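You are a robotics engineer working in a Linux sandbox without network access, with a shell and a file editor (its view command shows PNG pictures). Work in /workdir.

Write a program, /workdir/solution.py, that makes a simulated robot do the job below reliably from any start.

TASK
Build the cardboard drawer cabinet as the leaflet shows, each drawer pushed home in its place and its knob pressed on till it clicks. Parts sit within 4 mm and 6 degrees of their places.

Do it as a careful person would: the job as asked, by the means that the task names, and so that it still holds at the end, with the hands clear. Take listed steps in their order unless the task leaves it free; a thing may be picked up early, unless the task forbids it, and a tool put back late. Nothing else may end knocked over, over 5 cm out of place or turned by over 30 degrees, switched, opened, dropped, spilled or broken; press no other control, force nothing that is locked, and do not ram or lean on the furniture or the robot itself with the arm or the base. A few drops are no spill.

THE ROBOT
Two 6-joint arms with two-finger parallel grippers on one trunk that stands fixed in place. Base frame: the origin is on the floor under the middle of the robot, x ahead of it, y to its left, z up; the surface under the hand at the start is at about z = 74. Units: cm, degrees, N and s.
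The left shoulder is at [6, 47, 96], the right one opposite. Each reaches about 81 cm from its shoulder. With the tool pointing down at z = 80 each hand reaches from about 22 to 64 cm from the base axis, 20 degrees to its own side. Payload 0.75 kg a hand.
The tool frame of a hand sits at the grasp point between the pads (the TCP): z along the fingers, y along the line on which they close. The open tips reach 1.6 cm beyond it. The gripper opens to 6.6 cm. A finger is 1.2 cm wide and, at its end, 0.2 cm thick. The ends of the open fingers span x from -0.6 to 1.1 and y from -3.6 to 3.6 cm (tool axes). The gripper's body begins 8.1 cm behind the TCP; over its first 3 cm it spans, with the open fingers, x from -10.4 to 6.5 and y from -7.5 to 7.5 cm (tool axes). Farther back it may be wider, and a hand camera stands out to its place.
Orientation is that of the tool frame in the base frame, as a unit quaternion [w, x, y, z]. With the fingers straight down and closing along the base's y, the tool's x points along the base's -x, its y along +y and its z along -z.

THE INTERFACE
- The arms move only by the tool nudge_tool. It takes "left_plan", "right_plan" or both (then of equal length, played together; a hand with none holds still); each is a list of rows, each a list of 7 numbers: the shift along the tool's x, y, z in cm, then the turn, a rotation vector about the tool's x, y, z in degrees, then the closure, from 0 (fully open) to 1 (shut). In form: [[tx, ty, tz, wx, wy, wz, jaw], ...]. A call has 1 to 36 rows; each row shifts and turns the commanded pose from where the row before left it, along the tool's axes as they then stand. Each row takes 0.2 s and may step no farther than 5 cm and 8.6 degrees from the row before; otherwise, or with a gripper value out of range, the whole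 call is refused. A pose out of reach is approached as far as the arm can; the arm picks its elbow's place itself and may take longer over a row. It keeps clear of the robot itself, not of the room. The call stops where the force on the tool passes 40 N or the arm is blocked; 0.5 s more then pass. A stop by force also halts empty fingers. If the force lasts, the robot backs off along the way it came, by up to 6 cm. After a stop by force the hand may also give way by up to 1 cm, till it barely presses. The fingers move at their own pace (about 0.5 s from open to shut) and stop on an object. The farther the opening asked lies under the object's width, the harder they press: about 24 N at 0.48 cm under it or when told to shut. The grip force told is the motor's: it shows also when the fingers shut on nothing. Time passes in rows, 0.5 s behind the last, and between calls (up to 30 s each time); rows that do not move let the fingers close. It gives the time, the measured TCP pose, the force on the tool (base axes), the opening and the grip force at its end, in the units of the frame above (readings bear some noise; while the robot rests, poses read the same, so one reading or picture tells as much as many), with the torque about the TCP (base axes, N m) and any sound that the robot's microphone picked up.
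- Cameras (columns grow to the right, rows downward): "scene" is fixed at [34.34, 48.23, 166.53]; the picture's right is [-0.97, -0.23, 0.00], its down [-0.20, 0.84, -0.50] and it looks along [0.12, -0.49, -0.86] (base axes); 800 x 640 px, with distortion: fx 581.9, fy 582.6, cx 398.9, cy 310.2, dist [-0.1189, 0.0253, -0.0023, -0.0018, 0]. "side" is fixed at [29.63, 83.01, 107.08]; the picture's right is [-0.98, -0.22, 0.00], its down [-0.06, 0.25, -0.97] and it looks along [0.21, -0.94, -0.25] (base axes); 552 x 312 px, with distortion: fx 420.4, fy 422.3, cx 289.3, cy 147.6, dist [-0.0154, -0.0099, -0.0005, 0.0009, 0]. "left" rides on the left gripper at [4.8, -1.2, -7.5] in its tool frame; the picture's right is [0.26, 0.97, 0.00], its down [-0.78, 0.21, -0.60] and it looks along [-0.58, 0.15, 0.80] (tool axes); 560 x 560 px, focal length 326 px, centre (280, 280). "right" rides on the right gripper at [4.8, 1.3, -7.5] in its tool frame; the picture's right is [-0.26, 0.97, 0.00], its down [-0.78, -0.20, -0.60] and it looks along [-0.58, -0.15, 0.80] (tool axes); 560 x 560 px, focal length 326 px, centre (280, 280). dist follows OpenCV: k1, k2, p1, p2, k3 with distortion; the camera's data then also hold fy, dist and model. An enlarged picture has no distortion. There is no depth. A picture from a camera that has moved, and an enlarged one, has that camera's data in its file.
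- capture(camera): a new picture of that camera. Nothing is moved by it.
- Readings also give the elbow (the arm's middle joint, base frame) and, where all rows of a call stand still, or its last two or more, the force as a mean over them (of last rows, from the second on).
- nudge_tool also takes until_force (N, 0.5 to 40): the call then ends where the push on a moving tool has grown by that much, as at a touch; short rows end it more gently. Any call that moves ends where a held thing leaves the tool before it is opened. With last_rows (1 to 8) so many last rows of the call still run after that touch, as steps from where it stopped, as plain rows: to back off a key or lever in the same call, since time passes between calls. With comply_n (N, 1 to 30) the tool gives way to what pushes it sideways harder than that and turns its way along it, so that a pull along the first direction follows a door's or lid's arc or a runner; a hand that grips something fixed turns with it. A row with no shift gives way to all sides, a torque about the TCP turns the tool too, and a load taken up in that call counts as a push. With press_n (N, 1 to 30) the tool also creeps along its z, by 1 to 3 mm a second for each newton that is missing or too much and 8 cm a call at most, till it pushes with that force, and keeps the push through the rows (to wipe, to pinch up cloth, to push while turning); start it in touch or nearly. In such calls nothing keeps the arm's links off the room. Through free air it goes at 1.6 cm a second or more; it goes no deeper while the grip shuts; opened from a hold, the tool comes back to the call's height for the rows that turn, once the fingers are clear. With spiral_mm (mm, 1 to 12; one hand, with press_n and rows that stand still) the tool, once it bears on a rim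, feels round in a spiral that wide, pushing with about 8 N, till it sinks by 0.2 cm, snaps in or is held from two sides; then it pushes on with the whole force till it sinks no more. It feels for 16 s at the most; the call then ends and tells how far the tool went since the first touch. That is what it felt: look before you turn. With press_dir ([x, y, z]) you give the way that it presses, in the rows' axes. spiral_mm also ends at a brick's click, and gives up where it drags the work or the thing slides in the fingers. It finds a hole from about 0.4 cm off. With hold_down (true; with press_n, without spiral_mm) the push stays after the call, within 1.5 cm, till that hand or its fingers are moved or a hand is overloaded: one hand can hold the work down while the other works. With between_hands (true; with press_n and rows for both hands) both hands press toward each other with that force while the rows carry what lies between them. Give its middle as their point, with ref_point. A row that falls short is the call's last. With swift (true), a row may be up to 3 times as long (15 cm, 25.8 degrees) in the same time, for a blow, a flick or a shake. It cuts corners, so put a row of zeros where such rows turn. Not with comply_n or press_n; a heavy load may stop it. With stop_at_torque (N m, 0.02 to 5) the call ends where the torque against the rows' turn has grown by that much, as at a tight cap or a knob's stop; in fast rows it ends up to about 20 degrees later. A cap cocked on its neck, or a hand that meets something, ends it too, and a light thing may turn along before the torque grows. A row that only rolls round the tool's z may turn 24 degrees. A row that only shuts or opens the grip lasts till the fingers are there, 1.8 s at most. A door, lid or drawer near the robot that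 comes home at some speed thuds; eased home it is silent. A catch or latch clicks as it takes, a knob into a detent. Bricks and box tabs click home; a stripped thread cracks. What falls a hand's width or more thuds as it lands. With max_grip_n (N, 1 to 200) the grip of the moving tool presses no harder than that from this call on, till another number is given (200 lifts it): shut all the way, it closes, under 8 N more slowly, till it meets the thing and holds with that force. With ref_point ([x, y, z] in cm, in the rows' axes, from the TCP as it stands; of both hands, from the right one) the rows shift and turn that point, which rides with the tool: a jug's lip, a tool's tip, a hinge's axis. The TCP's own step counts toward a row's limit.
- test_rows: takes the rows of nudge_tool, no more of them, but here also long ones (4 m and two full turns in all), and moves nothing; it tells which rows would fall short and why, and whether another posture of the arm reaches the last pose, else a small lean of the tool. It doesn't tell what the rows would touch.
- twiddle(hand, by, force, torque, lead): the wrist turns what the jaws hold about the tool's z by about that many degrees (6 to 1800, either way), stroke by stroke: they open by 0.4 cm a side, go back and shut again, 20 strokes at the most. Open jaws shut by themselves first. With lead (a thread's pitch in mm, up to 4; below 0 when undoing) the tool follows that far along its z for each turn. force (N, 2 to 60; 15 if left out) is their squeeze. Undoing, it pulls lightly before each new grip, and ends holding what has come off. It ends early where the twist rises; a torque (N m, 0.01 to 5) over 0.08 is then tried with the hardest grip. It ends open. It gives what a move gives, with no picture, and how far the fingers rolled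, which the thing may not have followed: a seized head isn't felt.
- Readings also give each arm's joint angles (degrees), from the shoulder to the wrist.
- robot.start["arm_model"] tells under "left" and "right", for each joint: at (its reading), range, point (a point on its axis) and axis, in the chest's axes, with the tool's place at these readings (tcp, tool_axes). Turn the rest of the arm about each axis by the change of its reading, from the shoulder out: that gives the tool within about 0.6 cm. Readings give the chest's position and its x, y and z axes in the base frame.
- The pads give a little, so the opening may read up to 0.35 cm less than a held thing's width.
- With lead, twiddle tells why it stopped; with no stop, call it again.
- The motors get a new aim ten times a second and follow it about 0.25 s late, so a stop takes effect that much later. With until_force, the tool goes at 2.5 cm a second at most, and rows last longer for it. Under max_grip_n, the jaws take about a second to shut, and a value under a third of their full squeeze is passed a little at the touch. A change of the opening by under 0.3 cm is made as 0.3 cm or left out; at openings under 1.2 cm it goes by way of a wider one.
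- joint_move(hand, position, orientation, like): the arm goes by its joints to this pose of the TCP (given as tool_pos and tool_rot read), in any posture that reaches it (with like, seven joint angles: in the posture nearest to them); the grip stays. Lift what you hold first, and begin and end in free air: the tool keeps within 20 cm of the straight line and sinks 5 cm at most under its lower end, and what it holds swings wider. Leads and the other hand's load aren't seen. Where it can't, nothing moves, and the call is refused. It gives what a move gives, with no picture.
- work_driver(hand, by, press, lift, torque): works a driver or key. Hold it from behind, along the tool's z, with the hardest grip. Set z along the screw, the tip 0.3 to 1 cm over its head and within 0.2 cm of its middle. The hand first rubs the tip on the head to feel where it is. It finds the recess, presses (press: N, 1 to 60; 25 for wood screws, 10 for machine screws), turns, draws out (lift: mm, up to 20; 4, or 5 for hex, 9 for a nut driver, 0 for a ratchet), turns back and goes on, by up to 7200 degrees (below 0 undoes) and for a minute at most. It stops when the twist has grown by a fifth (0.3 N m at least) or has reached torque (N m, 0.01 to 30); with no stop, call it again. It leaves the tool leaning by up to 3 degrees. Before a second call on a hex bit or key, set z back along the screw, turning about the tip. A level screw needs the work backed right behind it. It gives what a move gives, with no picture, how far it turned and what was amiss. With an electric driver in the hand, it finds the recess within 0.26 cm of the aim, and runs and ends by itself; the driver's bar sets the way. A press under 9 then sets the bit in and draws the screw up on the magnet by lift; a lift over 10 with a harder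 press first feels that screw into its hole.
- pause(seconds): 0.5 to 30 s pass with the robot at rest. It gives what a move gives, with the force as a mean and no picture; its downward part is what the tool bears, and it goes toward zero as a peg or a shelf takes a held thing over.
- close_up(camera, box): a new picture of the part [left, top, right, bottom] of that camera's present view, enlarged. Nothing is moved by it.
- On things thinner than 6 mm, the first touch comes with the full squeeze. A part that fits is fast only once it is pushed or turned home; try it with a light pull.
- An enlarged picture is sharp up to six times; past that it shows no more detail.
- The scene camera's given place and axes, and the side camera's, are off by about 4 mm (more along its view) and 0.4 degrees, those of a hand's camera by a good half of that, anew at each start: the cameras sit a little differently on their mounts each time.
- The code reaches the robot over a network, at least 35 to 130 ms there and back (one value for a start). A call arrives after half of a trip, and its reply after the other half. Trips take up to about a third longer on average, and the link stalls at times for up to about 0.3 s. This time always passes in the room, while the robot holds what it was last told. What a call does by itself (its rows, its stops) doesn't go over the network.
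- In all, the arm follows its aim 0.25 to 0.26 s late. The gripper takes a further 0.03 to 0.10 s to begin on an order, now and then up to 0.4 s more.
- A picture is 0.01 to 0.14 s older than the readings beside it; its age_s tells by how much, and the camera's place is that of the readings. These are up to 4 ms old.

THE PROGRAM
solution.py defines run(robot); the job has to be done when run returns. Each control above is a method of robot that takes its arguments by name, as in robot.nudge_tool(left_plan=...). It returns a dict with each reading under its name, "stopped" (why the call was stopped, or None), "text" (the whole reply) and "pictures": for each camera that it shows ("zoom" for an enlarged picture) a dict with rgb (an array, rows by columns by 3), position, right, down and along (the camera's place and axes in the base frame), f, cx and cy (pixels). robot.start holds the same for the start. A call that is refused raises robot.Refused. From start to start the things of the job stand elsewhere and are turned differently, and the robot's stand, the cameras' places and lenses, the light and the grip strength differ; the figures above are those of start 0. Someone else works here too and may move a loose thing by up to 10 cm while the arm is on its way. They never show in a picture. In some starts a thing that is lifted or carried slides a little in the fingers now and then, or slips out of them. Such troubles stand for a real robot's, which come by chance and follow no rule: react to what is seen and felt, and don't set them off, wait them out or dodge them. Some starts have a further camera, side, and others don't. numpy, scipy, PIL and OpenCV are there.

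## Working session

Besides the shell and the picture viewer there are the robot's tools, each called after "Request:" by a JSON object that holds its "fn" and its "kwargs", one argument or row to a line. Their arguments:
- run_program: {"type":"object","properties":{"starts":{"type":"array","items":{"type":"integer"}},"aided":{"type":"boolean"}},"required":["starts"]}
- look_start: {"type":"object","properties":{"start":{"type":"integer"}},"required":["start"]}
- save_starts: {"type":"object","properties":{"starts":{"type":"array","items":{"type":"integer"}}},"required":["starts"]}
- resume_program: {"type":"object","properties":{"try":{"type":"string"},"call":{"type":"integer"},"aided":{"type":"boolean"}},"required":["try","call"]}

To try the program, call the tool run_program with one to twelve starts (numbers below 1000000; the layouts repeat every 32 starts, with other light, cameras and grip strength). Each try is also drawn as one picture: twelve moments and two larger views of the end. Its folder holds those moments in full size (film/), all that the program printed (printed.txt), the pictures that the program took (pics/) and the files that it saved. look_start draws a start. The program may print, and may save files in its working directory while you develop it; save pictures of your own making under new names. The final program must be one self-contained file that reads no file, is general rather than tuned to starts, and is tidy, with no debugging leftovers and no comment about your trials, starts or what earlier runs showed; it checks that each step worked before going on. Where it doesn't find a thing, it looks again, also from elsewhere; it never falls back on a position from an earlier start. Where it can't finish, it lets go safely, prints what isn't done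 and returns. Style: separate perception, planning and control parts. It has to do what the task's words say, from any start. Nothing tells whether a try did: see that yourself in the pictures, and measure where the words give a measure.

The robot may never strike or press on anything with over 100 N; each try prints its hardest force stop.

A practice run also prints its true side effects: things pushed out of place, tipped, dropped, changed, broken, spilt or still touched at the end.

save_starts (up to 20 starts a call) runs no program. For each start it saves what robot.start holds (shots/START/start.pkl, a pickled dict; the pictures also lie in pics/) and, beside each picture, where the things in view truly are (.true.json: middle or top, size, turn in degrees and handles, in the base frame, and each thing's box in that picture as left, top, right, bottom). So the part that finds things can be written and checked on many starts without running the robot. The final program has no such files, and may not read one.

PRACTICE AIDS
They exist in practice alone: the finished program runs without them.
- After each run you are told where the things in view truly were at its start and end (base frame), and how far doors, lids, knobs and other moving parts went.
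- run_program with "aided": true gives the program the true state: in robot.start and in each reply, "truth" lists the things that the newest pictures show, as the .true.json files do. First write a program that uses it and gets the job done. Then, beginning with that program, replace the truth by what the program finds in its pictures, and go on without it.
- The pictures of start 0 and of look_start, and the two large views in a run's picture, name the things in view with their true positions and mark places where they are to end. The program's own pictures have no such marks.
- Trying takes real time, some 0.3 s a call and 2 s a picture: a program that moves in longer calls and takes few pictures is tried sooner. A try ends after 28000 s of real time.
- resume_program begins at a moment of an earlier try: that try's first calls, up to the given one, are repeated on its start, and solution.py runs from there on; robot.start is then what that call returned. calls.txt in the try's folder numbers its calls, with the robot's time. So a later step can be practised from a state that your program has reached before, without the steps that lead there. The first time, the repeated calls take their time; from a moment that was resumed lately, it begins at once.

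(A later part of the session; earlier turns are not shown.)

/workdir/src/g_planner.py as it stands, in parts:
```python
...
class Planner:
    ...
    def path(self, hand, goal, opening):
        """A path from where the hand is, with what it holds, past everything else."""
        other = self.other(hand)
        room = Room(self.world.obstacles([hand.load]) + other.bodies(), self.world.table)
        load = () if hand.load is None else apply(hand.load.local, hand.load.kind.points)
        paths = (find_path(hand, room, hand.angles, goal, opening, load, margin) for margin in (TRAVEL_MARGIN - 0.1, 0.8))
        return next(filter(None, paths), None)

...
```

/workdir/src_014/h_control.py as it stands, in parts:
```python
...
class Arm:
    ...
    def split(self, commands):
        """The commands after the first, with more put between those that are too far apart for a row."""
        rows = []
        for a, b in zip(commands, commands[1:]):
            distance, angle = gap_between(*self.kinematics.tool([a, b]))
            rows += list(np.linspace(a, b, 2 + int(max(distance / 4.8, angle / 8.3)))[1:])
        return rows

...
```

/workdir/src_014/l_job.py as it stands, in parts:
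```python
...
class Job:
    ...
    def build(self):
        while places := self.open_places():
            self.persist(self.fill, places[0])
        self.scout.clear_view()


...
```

```bash
cd /workdir; cat dev/hooks.py; cat dev/sum.sh; cat dev/seg.sh; ls runs | tail -30
```

```text
"""development only: logging, overlays, checkpoints"""
import sys,pickle,time,os,traceback,builtins
sys.path.insert(0,'/workdir/src'); sys.path.insert(0,'/workdir/dev')
import numpy as np, cv2
np.set_printoptions(linewidth=200,suppress=True,precision=2)
LOG=None
class Done(Exception): pass
S={'n':0,'truth':None,'t':0,'calls':0}
def log(*a):
    print(*a,file=LOG or sys.stdout,flush=True)
def overlay(M,view,items,name,scale=1.3):
    im=np.clip(view.rgb*view.gains,0,255)[:,:,::-1]; im=(255*(im/255.)**.7).astype(np.uint8)
    scale=scale if view.size[0]<700 else 1
    im=cv2.resize(im,None,fx=scale,fy=scale,interpolation=cv2.INTER_CUBIC)
    for k,(o,col) in enumerate(items):
        for p in (o+.5)*scale-.5: cv2.circle(im,(int(p[0]*16),int(p[1]*16)),12,col,-1,cv2.LINE_AA,4)
    cv2.imwrite(name,im,[cv2.IMWRITE_JPEG_QUALITY,88])
def registry(M,robot):
    R={'robot':robot}
    for k in [M.PLINTH,M.DECK,M.ROOF,M.KNOB,M.WALL,M.BACK,*M.DRAWERS.values()]:
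        R[k.name]=k; R[k.name+'/shape']=k.shape
    for p in M.LEAFLET: R['place/'+p.name]=p
    return R
def save(M,robot,obj,name):
    ids={id(v):k for k,v in registry(M,robot).items()}
    class P(pickle.Pickler):
        def persistent_id(s,o): return ids.get(id(o))
        def reducer_override(s,o):
            if isinstance(o,M.View):
                d=dict(o.__dict__); d['levels']=[]; d.pop('pic',None); d.pop('items',None)
                if not S.get('images'): d['rgb']=None
                return object.__new__,(M.View,),d
            return NotImplemented
    with open(name,'wb') as f: P(f).dump(obj)
def load(M,robot,name):
    R=registry(M,robot)
    class U(pickle.Unpickler):
        def persistent_load(s,k): return R[k]
    with open(name,'rb') as f: return U(f).load()
def describe(route):
    if route is None: return 'NONE'
    def g(s):
        T=s.hand.arm.kinematics.tool(s.angles[1]); return '%s w%.2f tilt%d c%.1f%s'%(s.hand.side[0],s.grasp.width,np.degrees(np.arccos(-T[2,2])),s.cost,'F' if s.angles[1,4]<0 else '')
    return ' | '.join(st.action+' '+','.join(g(s) for s in st.strokes)+(str(st.strokes[0].part[:3,3].round()) if st.action in('hand over','put down') else '') for st in route)
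def truth_report(M):
    tr=S['truth'] or []; pl=[t for t in tr if 'plinth' in t['name']]
    if not pl: return
    B=M.flat_pose(*pl[0]['centre'][:2],74,pl[0]['yaw']); out=[]
    for t in tr:
        p=M.apply(M.inverse(B),t['centre'])
        if t is not pl[0] and abs(p[0])<11.5 and abs(p[1])<9: out.append('%s%s y%.0f t%.0f'%(t['name'].replace('cabinet ','').replace(' drawer','').split()[-1],p.round(1),(t['yaw']-pl[0]['yaw']+90)%180-90,t['tilt']))
    log('  TRUTH plinth',pl[0]['centre'],pl[0]['yaw'],'; '.join(out))
def install(M,robot):
    global LOG
    LOG=open('log.txt','a'); os.makedirs('o',exist_ok=True); S['truth']=robot.start.get('truth'); S['t0']=time.time()
    shoot,sight,accept,send,settle=M.Eyes.shoot,M.Eyes.sight,M.Eyes.accept,M.Arm.send,M.Arm.settle
    for nm in ('capture','close_up','nudge_tool','pause','twiddle','test_rows','joint_move'):
        def wrap(f):
            def g(**k):
                if time.time()-S['t0']>S.get('limit',1e9): raise Done
                r=f(**k); S['calls']+=1; S['reply']=r; S['t']=r.get('time_s',S['t'])
                if r.get('pictures'): S['truth']=r.get('truth'); S['pic']=list(r['pictures'].values())[0]
                return r
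            return g
        setattr(robot,nm,wrap(getattr(robot,nm)))
    def shoot2(self,camera,*a,**k):
        v=shoot(self,camera,*a,**k)
        if v is not None: S['n']+=1; v.n=S['n']; v.items=[]; v.pic=S['pic']; v.call=S['calls']; overlay(M,v,[],'o/%03d.jpg'%v.n)
        return v
    def sight2(self,view,thing,*a,**k):
        T0,sl=self.world.belief.relative(self.world.cameras[view.camera],thing); D=self.world.belief.doubt(sl)
        t=time.time(); s=sight(self,view,thing,*a,**k); d=M.step_between(T0@M.pose(thing.shape.middle),s.fit.pose@M.pose(thing.shape.middle))
        name=thing.place.name if thing.place else thing.kind.name
        if s.in_view or not thing.loose: log('   #%d %s %s%s%s s%.2f n%d c%.2f'%(view.n,view.camera,name,'(held)' if isinstance(thing.parent,M.Hand) else '',' wide' if a and a[0] is not None else '',s.fit.support,s.fit.count,s.colour),'ok' if s.found else 'NO' if s.in_view else '--',d[:3],(d[3:]/M.DEG).round(1))
        if s.in_view:
            bl=M.in_the_way(thing.shape,T0,self.blockers(view,thing))
            view.items.append((M.outline_of(view,thing.shape,s.fit.pose,bl,count=1000,spacing=4).pixels,(255,0,255) if s.found else (0,0,255)))
            overlay(M,view,view.items,'o/%03d.jpg'%view.n)
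            if S.get('keep'): pickle.dump(dict(pic=view.pic,camera=view.camera,gains=view.gains,pose=view.pose,solids=[x.__dict__ for x in thing.shape.solids],T=T0,D=D,bl=[([x.__dict__ for x in b.solids],T) for b,T in bl],name=name),open('o/%03d_%s.pkl'%(view.n,name.replace(' ','_')),'wb'))
        return s
    def accept2(self,*a,**k):
        s=accept(self,*a,**k)
        if s>25: log('      surprise %.0f'%s)
        return s
    def send2(self,poses,**k):
        q0=self.q; send(self,poses,**k); r=S['reply']; S['t']=r['time_s']; self.command=self.kinematics.nearest(self.aim,self.q)
        if S.get('q') is not None: print(S['calls'],self.side,'err0',(q0-S['q'])/M.DEG,'err',(self.q-S['q'])/M.DEG,'cmd',(self.command-S['q'])/M.DEG,'sense',self.sense.round(),file=open('settle.txt','a'))
        print(S['calls'],self.side,'n',len(poses),'q',(self.q/M.DEG).round(1),'dq',((self.q-q0)/M.DEG).round(1),'lead',((self.command-self.q)/M.DEG).round(1),'at',self.read[:3,3].round(1),'F',r[self.side+'_ft_force'],file=open('moves.txt','a'))
        extra=[l for l in r['text'].split('\n') if l and not l.startswith(('time_s','left_','right_','left joints','right joints','chest','stops so far','stopped in'))]
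        if r['stopped'] or extra: log('   t=%.0f'%r['time_s'],self.side,'STOP' if r['stopped'] else '',r['stopped'] or '',' | '.join(extra)[:300])
        return r
    def settle2(self,q,within,W,*a,**k):
        S['q']=q; c=S['calls']; m0=np.linalg.norm(W@self.kinematics.jacobian(q)@(q-self.q)); m=settle(self,q,within,W,*a,**k)
        S['q']=None; log('    settle %.2f -> %.2f in %d'%(m0,m,S['calls']-c)); return m
    M.Eyes.shoot,M.Eyes.sight,M.Eyes.accept,M.Arm.send,M.Arm.settle=shoot2,sight2,accept2,send2,settle2
    def trace(cls,name,after=None,indent=' '):
        f=getattr(cls,name,None)
        if f is None: return
        def g(self,*a,**k):
            log('%s%s'%(indent,name),*[x.name if hasattr(x,'name') else x.side if hasattr(x,'side') else x.kind.name if hasattr(x,'kind') else '' for x in a],'t=%.0f call=%d real=%.0f'%(S['t'],S['calls'],time.time()-S['t0']))
            r=f(self,*a,**k)
            if after: after(self,r,*a)
            return r
        setattr(cls,name,g)
    for n in ('pick','tow','hand_over','put_down','fit','tell_direction','push_home','straighten','set_aside'): trace(M.Skills,n)
    trace(M.Skills,'post_watcher',lambda s,r,*a:log('    watcher',r,s.world.cameras[r[0]].pose[:3,3].round()),'  ')
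    for n in ('hunt','visit','calibrate','find_cabinet'): trace(M.Scout,n)
    trace(M.Skills,'close_on',lambda s,r,h,t,g:log('    shut %.2f of %.2f off'%(h.arm.opening,g.width),(t.local@g.pose)[:3,3]),'  ')
    trace(M.Skills,'inspect',lambda s,r,t,*a:log('    built at',t.local[:3,3]),'  ')
    measure=M.Eyes.measure
    def measure2(self,views,thing,leeway):
        S['m']=S.get('m',0)+1
        if views: save(M,robot,(self,views,thing,leeway),'m/%03d_%s_%d.pkl'%(views[0].n,thing.kind.name.replace(' ','_'),S['m']))
        return measure(self,views,thing,leeway)
    M.Eyes.measure=measure2; os.makedirs('m',exist_ok=True)
    route=M.Planner.route
    def route2(self,*a,**k):
        t=time.time(); r=route(self,*a,**k); log('  route',describe(r),'%.1fs'%(time.time()-t)); return r
    M.Planner.route=route2
    adopt=M.Eyes.adopt
    def adopt2(self,kind,T,cov,margin,views):
        log('  found',kind.name,M.apply(T,kind.shape.middle).round(1),'margin %.0f'%margin); return adopt(self,kind,T,cov,margin,views)
    M.Eyes.adopt=adopt2
    init=M.Setback.__init__
    def init2(self,*a): log('!! SETBACK',*a,'t=%.0f call=%d'%(S['t'],S['calls'])); init(self,*a)
    M.Setback.__init__=init2
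    attempt=M.Job.attempt
    def attempt2(self,name,action):
        short=name.replace('fit the ','').replace(' the ',' ')
        if short in S.get('stop',()) or self.tries[name]>=S['patience']: raise Done
        log('==',short,'t=%.0f call=%d real=%.0f'%(S['t'],S['calls'],time.time()-S['t0']))
        save(M,robot,(self,S['calls'],S['n']),'ck_%s_%d.pkl'%(short.replace(' ','_'),S['calls']))
        try: return attempt(self,name,action)
        finally:
            truth_report(M); log('  BELIEF',' '.join('%s%s'%(t.place.name.replace(' drawer',''),M.offset_of(t)) for t in self.world.built() if not t.firm))
    M.Job.attempt=attempt2
    bear=M.Arm.bear
    def bear2(self,q,tq):
        bear(self,q,tq); r=S['reply']; log('    bear',self.side,'lead',(tq/M.STIFFNESS/M.DEG).round(1),'moved',M.apply(self.read,M.FINGERTIP)-M.apply(self.kinematics.tool(q),M.FINGERTIP),'turned',(M.step_between(self.kinematics.tool(q),self.read)[3:]/M.DEG).round(1),'F',r[self.side+'_ft_force']); return r
    M.Arm.bear=bear2
    advance=M.Skills.advance
    def advance2(self,ins,*p):
        S['adv',ins.place.name]=S.get(('adv',ins.place.name),0)+1
        if S['adv',ins.place.name]>S['advances']: raise Done
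        log('   advance from',(M.inverse(ins.host.pose)@ins.thing.pose-ins.stroke.part)@np.append(ins.front,1),'call=%d'%S['calls']); advance(self,ins,*p)
        log('   advanced to',(M.inverse(ins.host.pose)@ins.thing.pose-ins.stroke.part)@np.append(ins.front,1),'turn',(M.step_between(ins.stroke.part,M.inverse(ins.host.pose)@ins.thing.pose)[3:]/M.DEG).round(1),'short %.2f'%ins.short_of(ins.release),'asked',p[0])
    M.Skills.advance=advance2
    return S
def run(M,robot,resume=None,stop=(),keep=False,then=None,patience=6,advances=16,limit=1e9):
    S['limit']=limit; install(M,robot); S['patience']=patience; S['advances']=advances; S['stop']=stop; S['keep']=keep
    try:
        if resume:
            job,S['calls'],S['n']=load(M,robot,resume)
            if not hasattr(job.link,'arms'): job.link.arms={s:h.arm for s,h in job.world.hands.items()}
            job.link.read_at=-10
            if then: return then(job)
            job.work(); job.wind_up()
        else: M.run(robot)
    except Done: pass
    except Exception: log(traceback.format_exc()); print(traceback.format_exc()[-600:])
    log('END t=%.0f calls=%d real=%.0f'%(S['t'],S['calls'],time.time()-S['t0']))
#!/bin/bash
# summary of a run log
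grep -E "^==|SETBACK|route|END|STOP|Error" runs/$1/log.txt | cut -c1-${2:-170} | awk '{k=$0; sub(/t=[0-9]+.*/,"",k); sub(/[0-9.]+s$/,"",k); if(k==p){n++}else{if(n)print "   (x" n " more)"; n=0; print}; p=k}'
#!/bin/bash
# seg.sh run from to : first sight of each thing in each picture
awk "/$2/{f=1} f{print} f&&/$3/&&!/$2/{exit}" runs/$1/log.txt | awk '/^   #/{k=$1 $3; if(seen[k]++) next} {print}' | cut -c1-${4:-130} | grep -v " -- " | sed 's/ wide//'
017_start5
018_start0
019_start0
020_start0
020_start12
020_start14
020_start21
020_start3
020_start5
021_start0
022_start0
023_start0
024_start0
025_start10
025_start11
025_start13
025_start18
025_start2
025_start21
025_start25
025_start27
025_start4
025_start6
025_start8
025_start9
026_start6
027_start6
028_start6
029_start6
030_start6
```

```bash
cd /workdir; cat > dev/build.py <<'E'
"""joins the modules into one file:  python dev/build.py [target]"""
import sys,re
ORDER='a_geometry b_parts f_kinematics c_edges d_belief e_search e1_search e2_eyes g_planner g2_site h_control i_motion j_scout k_skills k2_fitting l_job'.split()
head=open('/workdir/dev/head.txt').read()
out=[head.rstrip('\n')]
for m in ORDER:
    t=''.join(l for l in open('/workdir/src/%s.py'%m) if not l.rstrip().endswith('# dev')).strip('\n')
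    out.append(t)
text=out[0]+'\n\n'+'\n\n\n'.join(out[1:])+'\n'
open(sys.argv[1] if len(sys.argv)>1 else '/workdir/solution.py','w').write(text)
print(len(text.splitlines()),'lines')
E
cat > dev/head.txt <<'E'
"""Builds the cardboard drawer cabinet of the leaflet with two arms.

The file has four layers, each resting on those before it:

  models      poses, the shapes and places of the parts, the arms' kinematics
  perception  edge fitting, a belief over all poses with its doubts, the search for loose parts
  planning    grasps, routes from hand to hand, paths, viewpoints, the site of the cabinet
  control     soft-joint servoing, the skills of picking and fitting, and the job's order
"""
E
cat > dev/stub.py <<'E'
import sys
sys.path[:0]=['/workdir/src','/workdir/dev']
import l_job as M, hooks
def run(robot):
    hooks.run(M,robot,advances=40,limit=7800)
E
python dev/build.py /tmp/sol.py; python -c "
import importlib.util as u
s=u.spec_from_file_location('sol','/tmp/sol.py'); m=u.module_from_spec(s); import sys; sys.modules['sol']=m; s.loader.exec_module(m); print(m.run)"; cat src/k2_fitting.py
```

```text
3372 lines
<function run at 0x7fe74717b9c0>
from k_skills import *  # dev

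# =============================================================================
# Control, part 5: fitting the parts into the cabinet
# =============================================================================

# How far (x, y, z, degrees) a part can be from its place and yet be seated. A drawer may still have to be pushed home.
SEATED = {BACK: (0.36, 1.0, 0.36, 6.5), WALL: (0.36, 0.65, 0.36, 4.5), DECK: (0.4, 0.45, 0.33, 4.0), ROOF: (0.8, 1.3, 0.28, 4.0)}
SEATED |= {kind: (0.4, 5.4, 0.38, 4.5) for kind in DRAWERS.values()}
HOLDING_FORCE, PRESSING_FORCES = 14.0, (3, 5, 7, 9, 11, 13, 15)
FEELING_SPOTS = [0.07 * math.sqrt(n) * rotation(Y * n * 137.5 * DEG) @ X for n in range(12)]
MOST_RACKING = 0.9


class Insertion:
    """A held part on its way into its place. Points are shifts from that place, in its host's axes."""

    def __init__(self, thing, place, host, stroke, cameras):
        self.thing, self.place, self.host, self.stroke, self.cameras = thing, place, host, stroke, cameras
        self.hand, self.landmarks, self.spots = stroke.hand, None, itertools.cycle(FEELING_SPOTS)
        self.look, self.gate, self.release = np.array(stroke.entry[1:])
        self.way = np.rint(unit(self.release - self.gate))
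        ahead = apply(stroke.part, thing.kind.points) @ self.way
        self.front = thing.kind.points[ahead > ahead.max() - 0.5].mean(0)

    @property
    def direction(self):
        return self.host.pose[:3, :3] @ self.way

    @property
    def gauge(self):
        """What counts when aiming: where the part's leading end is across the way."""
        return gauge(apply(self.thing.local, self.front), np.clip(0.7 * self.thing.shape.radius, 1.5, 6), self.direction @ self.hand.pose[:3, :3])

    def tool_at(self, point):
        return self.host.pose @ pose(point) @ self.stroke.part @ inverse(self.thing.local)

    def miss(self, point):
        """The shift that would bring the part's leading end to the point."""
        return point + apply(self.stroke.part - inverse(self.host.pose) @ self.thing.pose, self.front)

    def across(self, shift):
        return shift - (shift @ self.way) * self.way

    def short_of(self, point):
        """How far the part, or one end of it, is still short of the point."""
        points = self.thing.kind.points
        return np.max((apply(pose(point) @ self.stroke.part, points) - apply(inverse(self.host.pose) @ self.thing.pose, points)) @ self.way)


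class Skills(Handling):
    def look_at_work(self, cameras, *things):
        """New views of the things, with the cabinet's frame measured in them."""
        world = self.world
        views = self.eyes.shots(cameras, things)
        found = [self.eyes.measure(views, world.plinth, shifting_leeway(world.plinth))]
        found += [self.eyes.measure(views, part, leeway_of(part)) for part in world.frame()]
        if found[0] is False and not any(found):
            world.plinth.misses += 1
            raise Setback("the cabinet is not where it was")
        return views

    def has_given_way(self, landmarks):
        return np.linalg.norm(self.world.landmarks() - landmarks, axis=1).max() > 0.55

    def compare(self, hand, host, cameras, slide=0.04, swing=0.5):
        """Measures the held part and what it goes onto in the same pictures."""
        hand.load.loosen(grip_doubt(hand.load, slide, swing, 0.4 * swing))
        views = self.look_at_work(cameras, hand.load, host)
        if host.kind in DRAWERS.values():
            self.eyes.measure(views, host, leeway_of(host))
        if not self.measure_load(hand, views):
            self.study_load(hand)

    def post_watcher(self, stroke, thing, T):
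        """Brings the other hand to where it sees a part at T, at the stroke's end; returns the cameras to work with."""
        watcher = self.planner.other(stroke.hand)
        angles = self.planner.watching(watcher, stroke, thing, T)
        if angles is not None and (np.abs(angles - watcher.angles).max() < DEG or self.motion.try_to_go(watcher, angles, FULL_OPENING)):
            return [watcher.side, stroke.hand.side]
        self.motion.park(watcher)
        return [stroke.hand.side, *self.eyes.fixed]

    def line_up(self, thing, place, stroke):
        """Brings the part before its place, on a stroke for the way that it really lies in the fingers."""
        hand, world, host = stroke.hand, self.world, self.world.host_of(place)
        for _ in range(3):
            self.motion.go(hand, stroke.angles[0])
            cameras = self.post_watcher(stroke, thing, host.pose @ pose(stroke.entry[2]) @ stroke.part)
            thing.certain = thing.kind not in (DECK, ROOF, *DRAWERS.values())
            self.compare(hand, host, cameras + self.eyes.fixed, 0.1, 1.2)
            thing.certain = True
            held = replace(hand.grasp, pose=inverse(thing.local))
            strokes = list(itertools.islice(fittings(hand, place, host.pose, world.obstacles([thing]), world.table, [held]), 12))
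            if not strokes:
                break
            stroke = min(strokes, key=lambda stroke: stroke.cost + 3 * np.abs(stroke.angles[0] - hand.angles).max())
            distance, angle = gap_between(hand.pose, hand.arm.kinematics.tool(stroke.angles[0]))
            if distance < 2.5 and angle < 12:
                return Insertion(thing, place, host, stroke, cameras)
        raise Setback(f"the {thing.kind.name} does not go in as it is held")

    def aim(self, insertion, point, within=0.07):
        """Brings the part to a point in free air, and looks again as long as that takes more than a small correction."""
        hand = insertion.hand
        for _ in range(3):
            self.compare(hand, insertion.host, insertion.cameras)
            T, front = insertion.tool_at(point()), apply(insertion.thing.local, insertion.front)
            astray = np.linalg.norm(np.cross(apply(T, front) - apply(hand.pose, front), insertion.direction))
            self.motion.reach(hand, T, within, insertion.gauge)
            if astray < 4 * within:
                break
        insertion.landmarks = self.world.landmarks()

    def advance(self, insertion, point):
        """Moves the part, sideways first, on to a point, touching as it may, and measures where it has got to."""
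        sideways = insertion.across(insertion.miss(point))
        first = [insertion.tool_at(point - 0.8 * (insertion.miss(point) - sideways))] if np.linalg.norm(sideways) > 0.15 else []
        self.motion.glide(insertion.hand, *first, insertion.tool_at(point), pace=0.12, free=False)
        self.world.jostle([insertion.host])
        self.compare(insertion.hand, insertion.host, insertion.cameras + ["scene"], 0.12, 2.0)

    def work_in(self, insertion, point, slack=0.3, tries=3):
        """Advances the part to a point. Where it is caught, it is eased back toward its way and a little beyond.
        Returns whether it got there without shoving the cabinet."""
        ease = np.zeros(3)
        for n in range(tries):
            self.advance(insertion, point + ease + 0.2 * n * insertion.way)
            if self.has_given_way(insertion.landmarks):
                break
            if insertion.miss(point) @ insertion.way < slack:
                return True
            ease = np.clip(ease + 0.6 * insertion.across(insertion.miss(point)), -0.35, 0.35)
        return False

    def lean_of_back(self):
        """How far the back's top edge stands off its line."""
        back = self.world.part_at("back")
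        corners = apply(back.local, back.shape.vertices)
        return Y * (corners[corners[:, 2] > UPPER_FLOOR, 1].mean() - BACK_LINE)

    def lower(self, insertion):
        """Sets a wall or the back into its slot. Once well between the rails, it sinks home by itself when let go."""
        gate, release = insertion.gate, insertion.release
        self.aim(insertion, lambda: gate)
        if not self.work_in(insertion, gate - 1.05 * Z, 0.35):
            return False
        self.work_in(insertion, release - 0.12 * Z, 0.4, 2)
        return insertion.short_of(release) < gate[2] - 0.7

    def cover(self, insertion):
        """Sets the deck or the roof on the walls. The roof first catches the back's top edge and then sets it upright."""
        gate, release, is_roof = insertion.gate, insertion.release, insertion.thing.kind is ROOF
        self.aim(insertion, lambda: gate + is_roof * self.lean_of_back())
        if not self.work_in(insertion, gate - 0.95 * Z + is_roof * self.lean_of_back()):
            return False
        self.work_in(insertion, release - 0.12 * Z, 0.3, 2)
        return insertion.short_of(release) < 0.45

    def slide(self, insertion):
        """Guides a drawer between its rails, a little above the floor, and sets it down part of the way in."""
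        gate, release = insertion.gate, insertion.release
        self.aim(insertion, lambda: gate)
        self.aim(insertion, lambda: gate + (0, 1.0, -0.1))
        if not all(self.work_in(insertion, gate + (0, depth, -0.15)) for depth in (2.0, 2.9, 4.2)):
            return False
        self.advance(insertion, release + 0.15 * Z)
        return insertion.short_of(release) < 1.2

    def press(self, insertion):
        """Puts a knob on its peg and, with the cabinet held down, presses it till it snaps home."""
        hand, link = insertion.hand, insertion.hand.arm.link
        snaps = link.snaps
        if not any(self.offer(insertion, next(insertion.spots)) or link.snaps > snaps for _ in range(4)):
            return False
        if link.snaps == snaps:
            with self.holding_down(insertion), self.motion.pushing(hand, apply(insertion.thing.local, insertion.front)) as push:
                for force in PRESSING_FORCES:
                    if not push(force * insertion.direction) or link.snaps > snaps:
                        break
            insertion.cameras = self.post_watcher(insertion.stroke, insertion.thing, insertion.thing.pose) if link.snaps == snaps else [hand.side]
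        return link.snaps > snaps

    def offer(self, insertion, spot):
        """Creeps up to the peg with a knob, off the line by the spot; returns whether the knob went on.
        The steps are short because the waist lags behind the other joints."""
        hand, start = insertion.hand, insertion.gate + spot - 0.3 * Y
        self.aim(insertion, lambda: start, 0.05)
        for depth in (-1.2, -1.05, -0.93, -0.83):
            self.motion.glide(hand, insertion.tool_at(spot + depth * Y), pace=0.1)
        self.motion.reach(hand, insertion.tool_at(spot - 0.83 * Y), 0.05, insertion.gauge)
        for depth in (-0.74, -0.65, -0.54):
            self.motion.glide(hand, insertion.tool_at(spot + depth * Y), pace=0.1, free=False)
        self.advance(insertion, -0.36 * Y - insertion.across(insertion.miss(np.zeros(3))))
        if insertion.short_of(insertion.release) < PEG_LENGTH - 0.13:
            return True
        self.motion.glide(hand, insertion.tool_at(start), pace=0.12, free=False)
        return False

    @contextlib.contextmanager
    def holding_down(self, insertion):
        """Lets the other hand's shut fingers press on the front of the roof."""
        hand, roof = self.planner.other(insertion.hand), self.world.part_at("roof")
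        stroke = self.planner.holding(hand, roof, insertion.stroke, insertion.thing.middle)
        if stroke is None or not self.motion.try_to_go(hand, stroke.angles[0], 0.0):
            raise Setback("the cabinet cannot be held down")
        self.look_at_work([hand.side], roof)
        T = roof.pose @ stroke.grasp.pose
        self.motion.glide(hand, lifted(T, 1.0 * Z))
        self.motion.glide(hand, lifted(T, -0.3 * Z), pace=0.1, free=False)
        try:
            with self.motion.pushing(hand, FINGERTIP) as push:
                if not all(push(-share * HOLDING_FORCE * Z) for share in (0.4, 1.0)):
                    raise Setback("the hand does not stay on the roof")
                yield
        finally:
            self.motion.glide(hand, lifted(hand.pose, 1.5 * Z), hand.arm.kinematics.tool(stroke.angles[0]), free=False)

    def withdraw(self, insertion):
        """Takes the part straight back out."""
        hand, inside = insertion.hand, (insertion.release - insertion.gate) @ insertion.way - insertion.short_of(insertion.release)
        self.motion.glide(hand, lifted(hand.pose, -(max(inside, 0) + 0.5) * insertion.direction), pace=0.15, free=False)

    def leave(self, insertion):
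        insertion.thing.detach(insertion.host, np.zeros((6, 6)))
        self.let_go(insertion.hand)
        self.back_off(insertion.hand)

    def fit(self, thing, place, stroke):
        insertion = self.line_up(thing, place, stroke)
        hand, look, gate = insertion.hand, insertion.look, insertion.gate
        insert = {WALL: self.lower, BACK: self.lower, DECK: self.cover, ROOF: self.cover, KNOB: self.press}.get(thing.kind, self.slide)
        for _ in range(3):
            self.motion.glide(hand, insertion.tool_at(look), insertion.tool_at((look + gate) / 2))
            try:
                if insert(insertion):
                    break
            except Setback:
                self.withdraw(insertion)
                raise
            self.withdraw(insertion)
            if self.world.racking() > MOST_RACKING:
                raise Setback(f"the {thing.kind.name} racks the cabinet")
        else:
            raise Setback(f"the {thing.kind.name} does not go in")
        self.leave(insertion)
        self.inspect(thing, place, insertion.stroke.part, insertion.cameras)

    def inspect(self, thing, place, T, cameras):
        """Measures a part that was let go in the cabinet. It counts as built if it lies at T, or is a drawer on its way there."""
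        world, host, middle = self.world, self.world.host_of(place), pose(thing.shape.middle)
        thing.place = None
        world.jostle([host])
        thing.reset(host, shift(y=((thing.local - T) @ middle)[1, 3]) @ T, carried(spread(0.12, 1.5), inverse(middle)))
        leeway = carried(spread(0.6, 7), inverse(middle))
        found = self.eyes.measure(self.look_at_work(cameras + self.eyes.fixed, thing, host), thing, leeway)
        off = np.abs([*((thing.local - T) @ middle)[:3, 3], gap_between(T, thing.local)[1]])
        if thing.kind in SEATED and not (found and np.all(off < SEATED[thing.kind])):
            thing.detach(None, leeway / 9)
            thing.misses = 0 if found else 1
            raise Setback(f"the {place.name} does not sit in its place")
        thing.place, thing.firm = place, thing.kind in (WALL, KNOB)
        if thing.firm:
            thing.reset(host, T, np.zeros((6, 6)))
        world.rebuild()

    def push_home(self, drawer):
        """Pushes a drawer's front, with a fingertip on either side of its peg, till it is home and no farther."""
        world, place, host, short = self.world, drawer.place, drawer.parent, max(-offset_of(drawer)[1], 0.6)
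        pushing = replace(place, entries=[[(0, -short - 3.5, 1.0), (0, -short - 2, 0), (0, -short - 1, 0), (0, 0, 0)]])
        options = [next(fittings(hand, pushing, host.pose, world.obstacles([drawer]), world.table, PUSHES), None) for hand in world.hands.values()]
        stroke = min(filter(None, options), key=lambda stroke: stroke.cost + np.abs(stroke.angles[0] - stroke.hand.angles).max(), default=None)
        if stroke is None:
            raise Setback(f"no hand can push the {place.name} home")
        hand = stroke.hand

        def tool_at(point):
            return host.pose @ pose(point) @ place.pose @ stroke.grasp.pose

        def still_out():
            if not self.eyes.measure(self.look_at_work(cameras, drawer, host), drawer, leeway_of(drawer)):
                raise Setback(f"the {place.name} is not to be seen")
            return protrusion(drawer)

        self.motion.go(hand, stroke.angles[0], stroke.grasp.opening)
        cameras = self.post_watcher(stroke, drawer, drawer.pose)
        for point in pushing.entries[0][1:3]:
            still_out()
            self.motion.reach(hand, tool_at(point), 0.12)
        T, landmarks = tool_at(-0.55 * Y), world.landmarks()
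        for _ in range(5):
            self.motion.glide(hand, T, pace=0.12, free=False)
            touched = (inverse(host.pose) @ hand.pose @ inverse(stroke.grasp.pose) - place.pose)[1, 3]
            drawer.local = shift(y=max(min(touched, 0) - offset_of(drawer)[1], 0)) @ drawer.local
            world.jostle([drawer])
            left = still_out()
            if left < 0.13 or self.has_given_way(landmarks):
                break
            T = lifted(hand.pose, (left - 0.03) * host.pose[:3, 1])
        self.back_off(hand)
        self.inspect(drawer, place, place.pose, cameras)

    def straighten(self, roof):
        """Takes the roof by its handle and shifts it to its place, which also sets the back upright."""
        world, place = self.world, roof.place
        self.empty_hands()
        handles = [grasp for grasp in ROOF.grasps if grasp.pose[2, 3] > 2]
        options = [next(picks(hand, ROOF, roof.pose, world.obstacles([roof]), world.table, handles), None) for hand in world.hands.values()]
        stroke = min(filter(None, options), key=lambda stroke: stroke.cost, default=None)
        if stroke is None:
            raise Setback("no hand can take the roof's handle")
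        hand, grasp = stroke.hand, stroke.grasp
        self.motion.go(hand, stroke.angles[0], grasp.opening)
        cameras = self.post_watcher(stroke, roof, roof.pose)
        for distance in (2.5, 0.0):
            self.look_at_work(cameras, roof)
            self.motion.reach(hand, roof.pose @ grasp.pose @ shift(z=-distance), 0.12)
        self.close_on(hand, roof, grasp)
        roof.place = None
        insertion = Insertion(roof, place, world.plinth, replace(stroke, part=place.pose, entry=place.entries[0]), cameras)
        self.compare(hand, world.plinth, cameras, 0.1, 1.2)
        ease = 0.12 * Z
        for _ in range(4):
            self.advance(insertion, insertion.release + ease)
            miss = insertion.across(insertion.miss(insertion.release))
            if np.linalg.norm(miss) < 0.16:
                break
            ease = np.clip(ease + 0.8 * miss, -0.9, 0.9)
        self.motion.relax(hand)
        self.leave(insertion)
        self.inspect(roof, place, place.pose, cameras)

    def look_over(self):
        """Measures the frame and the drawers once more, from afar and from the front."""
        world, plinth = self.world, self.world.plinth
        drawers = [thing for thing in world.built() if thing.kind in DRAWERS.values()]
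        unseen = world.frame() + drawers
        self.scout.clear_view()
        world.jostle(drawers)
        for hand in world.hands.values():
            toward = heading(-plinth.pose[:3, 1]) + (-50 if hand.side == "left" else 50)
            angles = self.planner.viewpoint(hand, apply(plinth.pose, (0, -3, 8)), 28, (toward - 15, toward, toward + 15), (30, 40, 50))
            cameras = [hand.side] if angles is not None and self.motion.try_to_go(hand, angles) else []
            views = self.look_at_work(cameras + self.eyes.fixed, plinth, *world.frame())
            found = {thing: self.eyes.measure(views, thing, 2 * leeway_of(thing)) for thing in world.frame() + drawers}
            unseen = [thing for thing in unseen if found[thing] is False]
            self.motion.park(hand)
        if unseen:
            raise Setback(f"the {unseen[0].place.name} is not in its place")
```

```bash
cd /workdir; cat src/k_skills.py src/l_job.py
```

```text
from j_scout import *  # dev

# =============================================================================
# Control, part 4: picking, handing over and putting down, by sight
# =============================================================================


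class Handling:
    def __init__(self, world, eyes, planner, motion, scout):
        self.world, self.eyes, self.planner, self.motion, self.scout = world, eyes, planner, motion, scout

    def measure_load(self, hand, views):
        return self.eyes.measure(views, hand.load, grip_doubt(hand.load, 0.5, 9, 2))

    def study_load(self, hand, cameras=()):
        """Measures how the part now lies in the fingers, and makes sure that it is there."""
        thing = hand.load
        thing.loosen(grip_doubt(thing, 0.08, 1.0, 0.4))
        if self.measure_load(hand, self.eyes.shots([hand.side, *cameras], [thing])):
            return
        views, believed = self.eyes.shots([hand.side, *self.eyes.fixed], [thing]), self.world.belief.save()
        for swing in (0, 25, -25, 50, -50, 75, -75):
            thing.local = pose(FINGERTIP) @ turn(Y, swing) @ pose(-FINGERTIP) @ thing.local
            if self.measure_load(hand, views):
                return
            self.world.belief.restore(believed)
        if hand.slack < 0.1:
            self.world.forget(thing)
        raise Setback(f"the {thing.kind.name} is not to be seen in the {hand.side} hand")

    def close_on(self, hand, thing, grasp):
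        """Shuts the fingers on the part, which is the hand's load from then on."""
        self.motion.grip(hand, 0.0, max_grip_n=grasp.squeeze)
        met = hand.arm.opening
        if not grasp.width - 0.3 < met < grasp.width + 0.3:
            self.motion.grip(hand, max(grasp.opening, min(met + 0.8, FULL_OPENING)))
            self.back_off(hand)
            raise Setback(f"the {hand.side} hand shut to {met:.1f} cm on the {thing.kind.name}")
        off = step_between(hand.pose, thing.pose @ grasp.pose)
        thing.reset(hand, moved(np.eye(4), off * [1, 0, 1, 0, 1, 0]) @ inverse(grasp.pose), np.zeros((6, 6)))
        thing.loosen(grip_doubt(thing, 0.15, 1.2))
        hand.load, hand.grasp, hand.slack = thing, grasp, max(met - 0.9, 0.4 * met)
        hand.arm.friction.upset()

    def let_go(self, hand):
        hand.load = None
        self.motion.grip(hand, hand.grasp.opening)
        hand.arm.friction.upset()

    def back_off(self, hand, distance=HOVER):
        self.motion.glide(hand, hand.pose @ shift(z=-distance), free=False)

    def take_hold(self, thing, stroke):
        """Brings the hand to the grasp, looking again on the way, and shuts it. Returns the stroke as it has turned out."""
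        hand, grasp, world = stroke.hand, stroke.grasp, self.world
        self.motion.make_room(stroke, apply(inverse(grasp.pose), thing.kind.points))
        self.motion.go(hand, stroke.angles[0], grasp.opening)
        for before, distance, within in ((HOVER - 0.1, 2.5, 0.15), (2.5, 0.0, 0.12)):
            neighbours = [other for other in self.scout.around(thing.middle, 8) if other is not thing]
            self.scout.review([self.eyes.shoot(hand.side)], [thing, *neighbours[:3]])
            shifted, turned = gap_between(stroke.part @ grasp.pose, thing.pose @ grasp.pose)
            stroke = next(picks(hand, thing.kind, thing.pose, world.obstacles([thing]), world.table, [grasp]), None)
            if thing.misses or stroke is None or shifted > 1.5 or turned > 15:
                self.back_off(hand, HOVER - before)
                raise Setback(f"the {thing.kind.name} does not lie as it seemed to")
            self.motion.reach(hand, thing.pose @ grasp.pose @ shift(z=-distance), within)
        self.close_on(hand, thing, grasp)
        return stroke

    def pick(self, thing, stroke):
        hand, lift = stroke.hand, self.take_hold(thing, stroke).lift + 0.5 * (thing.kind is PLINTH)
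        self.motion.glide(hand, lifted(hand.pose, lift * Z), pace=0.25)
        self.study_load(hand)

    def tow(self, thing, stroke, T):
        """Slides a part over the table to T."""
        hand, start = self.take_hold(thing, stroke).hand, thing.pose
        self.motion.glide(hand, lifted(hand.pose, (T - start)[:3, 3] * [1, 1, 0]), pace=0.15, free=False)
        self.motion.relax(hand)
        self.leave_on_table(hand, lifted(T, (thing.pose - T)[:3, 3] * [1, 1, 0]))

    def tell_direction(self, hand):
        """Shows a part that may be the wrong way round to the scene camera."""
        self.motion.park(self.planner.other(hand))
        angles = self.planner.showing(hand, "scene")
        if angles is not None:
            self.motion.go(hand, angles)
            self.study_load(hand, ["scene"])

    def hand_over(self, thing, giving, taking):
        giver, taker, grasp = giving.hand, taking.hand, taking.grasp
        self.motion.go(giver, giving.angles[1])
        self.study_load(giver, ["scene"])
        waiting = taker.arm.kinematics.nearest(thing.pose @ grasp.pose @ shift(z=-HOVER - 1), taking.angles[0])
        if not np.isfinite(strain(taker, waiting)):
            raise Setback(f"the {thing.kind.name} has moved in the fingers")
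        self.motion.go(taker, waiting, grasp.opening)
        for distance, within in ((3.0, 0.15), (0.0, 0.1)):
            if not self.measure_load(giver, [self.eyes.shoot(taker.side)]):
                raise Setback(f"the {taker.side} hand does not see the {thing.kind.name}")
            self.motion.reach(taker, thing.pose @ grasp.pose @ shift(z=-distance), within)
        self.close_on(taker, thing, grasp)
        self.let_go(giver)
        self.back_off(giver, HOVER + 1)
        self.study_load(taker, [giver.side])
        self.motion.park(giver)

    def put_down(self, thing, stroke):
        hand = stroke.hand
        self.motion.make_room(stroke, apply(thing.local, thing.kind.points))
        self.motion.go(hand, stroke.angles[2])
        self.study_load(hand, self.eyes.fixed)
        T = stroke.part @ inverse(thing.local)
        self.motion.reach(hand, lifted(T, (0, 0, 1.2)), 0.2)
        self.motion.glide(hand, lifted(T, (0, 0, -0.25)), pace=0.1, free=False)
        self.leave_on_table(hand, stroke.part)

    def leave_on_table(self, hand, T):
        thing = hand.load
        self.let_go(hand)
        thing.reset(None, T, resting_doubt(thing.kind, T, 0.4, 2.5, 0.02, 0.1))
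        self.back_off(hand)
        self.scout.review(self.eyes.shots([hand.side, "scene"], [thing]), [thing])

    def empty_hands(self, but=None):
        for hand in self.world.hands.values():
            if hand.load is not None and hand.load.kind is not but:
                self.set_aside(hand)

    def set_aside(self, hand):
        """Puts what the hand holds on a free piece of the table, if need be on its edge."""
        thing, obstacles = hand.load, self.world.obstacles([hand.load])
        held = replace(hand.grasp, pose=inverse(thing.local))
        for steady in (True, False):
            step = self.planner.put_down(thing.kind, hand, held, hand, held, obstacles, steady)
            if step is not None:
                return self.put_down(thing, step.strokes[0])
        raise Setback(f"there is nowhere to put the {thing.kind.name}")
from k2_fitting import *  # dev

# =============================================================================
# The job
# =============================================================================

ATTEMPTS, TOUCH_UPS = 14, 6


@dataclass
class Task:
    name: str
    action: object
    touch_up: bool = False


class Job:
    def __init__(self, robot):
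        link = self.link = Link(robot)
        world = self.world = World(link.arms, robot.start)
        world.table = Table()
        self.eyes, self.planner = Eyes(link, world), Planner(world)
        self.motion = Motion(world, self.planner)
        self.scout = Scout(world, self.eyes, self.planner, self.motion)
        self.skills = Skills(world, self.eyes, self.planner, self.motion, self.scout)
        self.shunned, self.tries = [], collections.Counter()
        self.surveyed, self.tows, self.site, self.checked = False, 0, None, False

    def survey(self):
        self.scout.survey()
        self.surveyed = True

    def carry(self, thing, plan):
        """Follows the route that plan() gives, planned anew after each step, up to its last stroke, which it returns."""
        for _ in range(8):
            route = plan()
            if route is None:
                thing.misses += thing.loose
                raise Setback(f"there is no way to move the {thing.kind.name}")
            action, strokes = route[0].action, route[0].strokes
            if action == "fit":
                return strokes[0]
            with self.blaming(strokes[-1].grasp):
                if action == "pick":
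                    self.skills.pick(thing, *strokes)
                elif action == "hand over":
                    self.skills.hand_over(thing, *strokes)
                else:
                    self.skills.put_down(thing, strokes[0])
            if action == "pick" and not thing.certain:
                self.skills.tell_direction(strokes[0].hand)
        raise Setback(f"the {thing.kind.name} gets nowhere")

    @contextlib.contextmanager
    def blaming(self, grasp):
        """If what is done within fails, the grasp is less likely to be chosen again."""
        self.shunned.append(grasp)
        yield
        self.shunned.pop()

    def set_plinth(self):
        plinth = self.world.plinth
        if plinth.loose and self.tows < 2 and (tow := choose_tow(self.world)):
            self.skills.tow(plinth, *tow)
            self.tows += 1
        site = choose_site(self.world, self.planner)
        if site is None:
            raise Setback("there is no room to build in")
        if not plinth.loose or gap_between(site, plinth.pose)[0] > 1e-3:
            self.skills.put_down(plinth, self.carry(plinth, lambda: self.planner.route_to_rest(plinth, site, self.shunned)))
        self.site = site

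    def part_for(self, place):
        """The part that is in a hand already, else the nearest one that can be brought to the place."""
        world = self.world
        self.skills.empty_hands(but=place.kind)
        if world.held():
            return world.held()[0]
        if not world.loose(place.kind):
            self.scout.hunt(place.kind)
        parts = sorted(world.loose(place.kind), key=lambda thing: np.linalg.norm(thing.middle - world.plinth.middle))
        return next((thing for thing in parts[:-1] if self.planner.route_to_place(thing, place, self.shunned)), parts[-1])

    def fill(self, place):
        thing = self.part_for(place)
        stroke = self.carry(thing, lambda: self.planner.route_to_place(thing, place, self.shunned))
        with self.blaming(stroke.hand.grasp):
            self.skills.fit(thing, place, stroke)

    def check(self):
        self.skills.look_over()
        self.checked = True

    def tasks(self):
        """What is still to be done as things now stand, the most pressing first."""
        world, skills, tasks = self.world, self.skills, []
        if not self.surveyed:
            return [Task("find the parts", self.survey), Task("build the cabinet", None)]
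        if self.site is None or (not world.built() and gap_between(self.site, world.plinth.pose)[0] > 3):
            tasks.append(Task("set out the plinth", self.set_plinth))
        empty = [place for place in LEAFLET if world.part_at(place.name) is None]
        for thing in () if world.held() else world.built():
            if thing.kind in DRAWERS.values() and protrusion(thing) > 0.22:
                tasks.append(Task(f"push the {thing.place.name} home", functools.partial(skills.push_home, thing), True))
        allowed = MOST_RACKING if world.held() else 0.25 if not empty else 0.35 if empty[0].kind is DRAWERS["blue"] else 0.55
        if world.racking() > allowed:
            name = f"straighten the cabinet for the {empty[0].name}" if empty else "straighten the cabinet"
            tasks.insert(len(tasks) * (world.racking() < 0.55), Task(name, functools.partial(skills.straighten, world.part_at("roof")), True))
        tasks += [Task(f"fit the {place.name}", functools.partial(self.fill, place)) for place in empty]
        return tasks if self.checked else tasks + [Task("check the cabinet", self.check, True)]

    def work(self):
        """Does one task after the other. A touch-up that keeps failing is left; any other task that does ends the work."""
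        while task := next((task for task in self.tasks() if not task.touch_up or self.tries[task.name] < TOUCH_UPS), None):
            if self.tries[task.name] == ATTEMPTS:
                break
            self.attempt(task.name, task.action)

    def attempt(self, name, action):
        self.tries[name] += 1
        self.checked = False
        try:
            if self.surveyed:
                self.scout.make_sure()
            action()
        except (Setback, self.link.robot.Refused) as setback:
            print(f"Could not {name} this time: {setback}")

    def wind_up(self):
        """Leaves the hands empty and clear, and says what is not done."""
        for hand in self.world.hands.values():
            with contextlib.suppress(Setback):
                if hand.load is not None:
                    self.skills.set_aside(hand)
            with contextlib.suppress(Setback):
                self.motion.park(hand)
        undone = [task.name for task in self.tasks()]
        print("Not done: " + ", ".join(undone) if undone else "The cabinet is built.")


def run(robot):
    job = Job(robot)
    job.work()
    job.wind_up()
```

```bash
cd /workdir; grep -n -v "^   #" runs/030_start6/log.txt | grep -v settle | tail -45 | cut -c1-260; cat src/i_motion.py
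```

```text
430:   t=1712 right   heard: snap
431:    bear right lead [-3.3 -0.1 -0.2 -0.3 -0.2  0. ] moved [ 0.32 -0.05  0.27] turned [ 0.1 -0.2  0.5] F [-6.6, 4.4, -6.0]
432:    bear right lead [0. 0. 0. 0. 0. 0.] moved [-0.02 -0.02  0.  ] turned [-0.  0.  0.] F [0.5, 0.1, -1.2]
433:    bear left lead [0. 0. 0. 0. 0. 0.] moved [ 0.05 -0.16  0.13] turned [ 0.1 -0.5 -0.1] F [0.4, -1.3, -0.6]
434:  inspect knob yellow knob   t=1720 call=1176 real=682
442:      surprise 25
447:      surprise 65
450:      surprise 43
452:      surprise 25
460:    built at [0. 0. 0.]
461:  TRUTH plinth [48.5, -4.0, 75.7] -92.0 wall[ 9.4 -0.3 11. ] y0 t179; wall[ 3.  -0.3 11. ] y0 t1; wall[-3.4 -0.2 11. ] y-1 t1; wall[-9.8 -0.2 11. ] y0 t1; wall[ 9.5 -0.6  4.8] y0 t180; wall[-0.1 -0.5  4.8] y0 t0; wall[-9.7 -0.3  4.8] y0 t0; back[-0.1  4.6 
462:  BELIEF deck[-0.1   0.19 -0.04] white[-0.11 -0.1   0.07] green[ 0.03 -0.11  0.16] roof[-0.4   0.26  0.04] back[-0.02  0.15  0.04] red[-0.12 -0.07  0.04] blue[-0.15 -0.13  0.16] yellow[-0.12 -0.1   0.07]
463:== white knob t=1720 call=1179 real=688
464:  route pick r w1.72 tilt13 c0.2 | fit r w1.72 tilt77 c0.9F 0.6s
465: pick knob  t=1720 call=1179 real=688
470:  close_on right knob  t=1740 call=1189 real=718
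471:    shut 1.63 of 1.72 off [ 0.11 -0.    0.02]
473:  route fit r w1.72 tilt77 c1.1F 0.5s
474: fit knob white knob  t=1744 call=1192 real=727
475:  post_watcher  knob  t=1750 call=1193 real=739
476:    watcher ['left', 'right'] [38. 14. 93.]
512:      surprise 28
529:      at [-0.03 -1.22 -0.01]
530:      at [ 0.06 -1.02 -0.05]
531:      at [-0.06 -0.87 -0.02]
532:      at [-0.05 -0.89 -0.18]
534:      at [ 0.01 -0.73  0.19]
535:      at [-0.01 -0.65  0.06]
536:      at [-0.03 -0.54  0.08]
537:   advance from [-0.03 -0.54  0.08  0.  ] call=1211
538:      at [-0.01 -0.36  0.11]
564:   advanced to [-0.02 -0.43  0.04  0.  ] turn [-0.2 -0.3 -0.4] short 0.43 asked [-0.03 -0.36  0.08]
565:   t=1778 left   left hand out of reach, approached as far as the arm can: row 6 (row 6: the arm can't take that pose from this posture; short by 0.7 cm and 3.0 degrees)
570:    bear left lead [-0.   0.8  0.6 -0.   0.2 -0. ] moved [-0.05  0.12 -0.03] turned [ 0.  -0.   0.1] F [1.6, -2.8, 9.0]
571:    bear left lead [-0.   1.9  1.5 -0.1  0.5 -0. ] moved [-0.02  0.1  -0.08] turned [ 0.  -0.   0.1] F [4.4, -7.6, 19.8]
572:    bear right lead [-0.9 -0.  -0.1  0.  -0.1 -0. ] moved [ 0.27 -0.2   0.14] turned [ 0.  -0.5  0.1] F [-3.3, -0.4, -4.3]
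573:    bear right lead [-1.5 -0.  -0.2  0.  -0.1 -0. ] moved [ 0.29 -0.19  0.18] turned [ 0.1 -0.5  0.2] F [-4.5, -1.4, -4.1]
574:    bear right lead [-2.2 -0.1 -0.2  0.  -0.2 -0. ] moved [ 0.32 -0.16  0.22] turned [ 0.2 -0.6  0.4] F [-5.1, 0.5, -4.8]
575:   t=1796 right   heard: snap
576:    bear right lead [-2.8 -0.1 -0.3  0.  -0.2 -0. ] moved [ 0.38 -0.18  0.24] turned [ 0.2 -0.7  0.2] F [-7.0, -0.1, -4.1]
577:    bear right lead [0. 0. 0. 0. 0. 0.] moved [ 0.06 -0.06  0.04] turned [-0.   0.   0.2] F [-0.8, -0.9, -1.7]
578:    bear left lead [0. 0. 0. 0. 0. 0.] moved [ 0.05 -0.09  0.1 ] turned [-0.  -0.4  0.2] F [5.1, -8.0, 3.4]
579:  TRUTH plinth [48.5, -4.0, 75.7] -92.0 wall[ 9.4 -0.3 11. ] y0 t179; wall[ 3.  -0.3 11. ] y0 t1; wall[-3.4 -0.2 11. ] y0 t1; wall[-9.8 -0.2 11. ] y0 t1; wall[ 9.5 -0.5  4.8] y0 t180; wall[-0.1 -0.4  4.8] y0 t0; wall[-9.7 -0.3  4.8] y0 t0; back[-0.1  4.7  
580:  BELIEF deck[-0.12  0.27 -0.01] white[-0.15 -0.07  0.1 ] green[ 0.03 -0.11  0.16] roof[-0.24  0.35  0.03] back[-0.01  0.14  0.04] red[-0.12 -0.07  0.04] blue[-0.15 -0.13  0.16] yellow[-0.12 -0.12  0.07]
581:END t=1799 calls=1229 real=902
from h_control import *  # dev

# =============================================================================
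# Control, part 2: moving the true hands
# =============================================================================

STRAINED = spread(0.08, 0.25)


class Setback(Exception):
    """A step did not go as meant; it may be tried again."""


class Motion:
    def __init__(self, world, planner):
        self.world, self.planner = world, planner

    def watch(self, hand, may_stop=False):
        """To follow every move: ends the step if the arm was stopped or has lost its load."""
        hand.catch_up()
        if hand.load is not None and hand.arm.opening < hand.slack:
            thing = hand.load
            self.world.forget(thing)
            raise Setback(f"the {thing.kind.name} has slipped out of the {hand.side} hand")
        if hand.arm.stopped and not may_stop:
            raise Setback(f"the {hand.side} arm was stopped: {hand.arm.stopped}")

    def travel(self, hand, path):
        hand.arm.follow([q - hand.parent.offsets for q in path], 0.6 if hand.load is not None and hand.load.kind is PLINTH else 1.0)
        self.watch(hand)
        if hand.arm.adrift:
            hand.arm.realign()
            self.watch(hand)

    def try_to_go(self, hand, angles, opening=None):
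        """Takes the hand to a posture on a free path; returns whether it got there."""
        for _ in range(3):
            path = self.planner.path(hand, angles, max(hand.arm.opening, opening or 0))
            if path is None:
                break
            if opening is not None:
                hand.arm.closure = 1 - opening / FULL_OPENING
            self.travel(hand, path)
            if np.abs(hand.angles - angles).max() < 5 * DEG:
                return True
        return False

    def go(self, hand, angles, opening=None):
        """The same, with the other arm moved away if it is in the way."""
        other = self.planner.other(hand)
        taken = Room(other.bodies(), None).clearance(arm_balls(hand, angles, max(hand.arm.opening, opening or 0)))[0] < 1.5
        if (taken and other.load is None) or not self.try_to_go(hand, angles, opening):
            if other.load is None:
                self.park(other)
            if not self.try_to_go(hand, angles, opening):
                raise Setback(f"the {hand.side} arm finds no way")

    def make_room(self, stroke, load=()):
        """Parks the other hand if it is near the stroke's way."""
        other = self.planner.other(stroke.hand)
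        if other.load is None and Room(other.bodies(), None).clearance(arm_balls(stroke.hand, stroke.angles, stroke.grasp.opening, load)).min() < 1.9:
            self.park(other)

    def park(self, hand):
        angles = self.planner.parking(hand)
        if np.abs(hand.angles - angles).max() > 6 * DEG and not self.try_to_go(hand, angles):
            raise Setback(f"the {hand.side} arm finds no way out")

    def readings_along(self, hand, poses):
        path, last = [hand.arm.q], hand.pose
        for T in poses:
            distance, angle = gap_between(last, T)
            for share in np.linspace(0, 1, 2 + int(max(distance, angle / 3)))[1:]:
                path.append(hand.reading_for(blend(last, T, share), path[-1]))
            last = T
        if not np.all(np.isfinite(path)):
            raise Setback(f"a pose is out of the {hand.side} arm's reach")
        return path[1:]

    def glide(self, hand, *poses, pace=0.3, free=True, **options):
        """Moves the hand on straight lines through the poses; free is False if it may touch something."""
        hand.arm.follow(self.readings_along(hand, poses), pace, free, **options)
        self.watch(hand, "until_force" in options)

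    def reach(self, hand, T, within, weights=gauge()):
        """Brings the hand to a pose in free air, as exactly as the weights ask."""
        hand.arm.link.refresh()
        if np.linalg.norm(weights[:3] @ step_between(hand.pose, T)) > 0.4:
            self.glide(hand, T)
        hand.arm.settle(self.readings_along(hand, [T])[-1], within, weights)
        self.watch(hand)

    @contextlib.contextmanager
    def pushing(self, hand, point):
        """For a hand whose point (tool axes) touches something: a function that pushes with a force and tells whether the hand stayed.
        The push is let off at the end."""
        arm, touching, start = hand.arm, hand.arm.q, apply(hand.pose, point)

        def push(force):
            arm.bear(touching, arm.torques_for(force, hand.angles, point))
            hand.loosen(STRAINED)
            self.watch(hand, True)
            return not arm.stopped and np.linalg.norm(apply(hand.pose, point) - start) < 1.8

        try:
            yield push
        finally:
            self.relax(hand)
            hand.loosen(9 * STRAINED)

    def relax(self, hand):
        """Lets the arm rest where it is, so that it pushes no more."""
        hand.arm.bear(hand.arm.q, np.zeros(6))
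        hand.catch_up()

    def grip(self, hand, opening, **options):
        hand.arm.grip(opening, **options)
        self.watch(hand)
```

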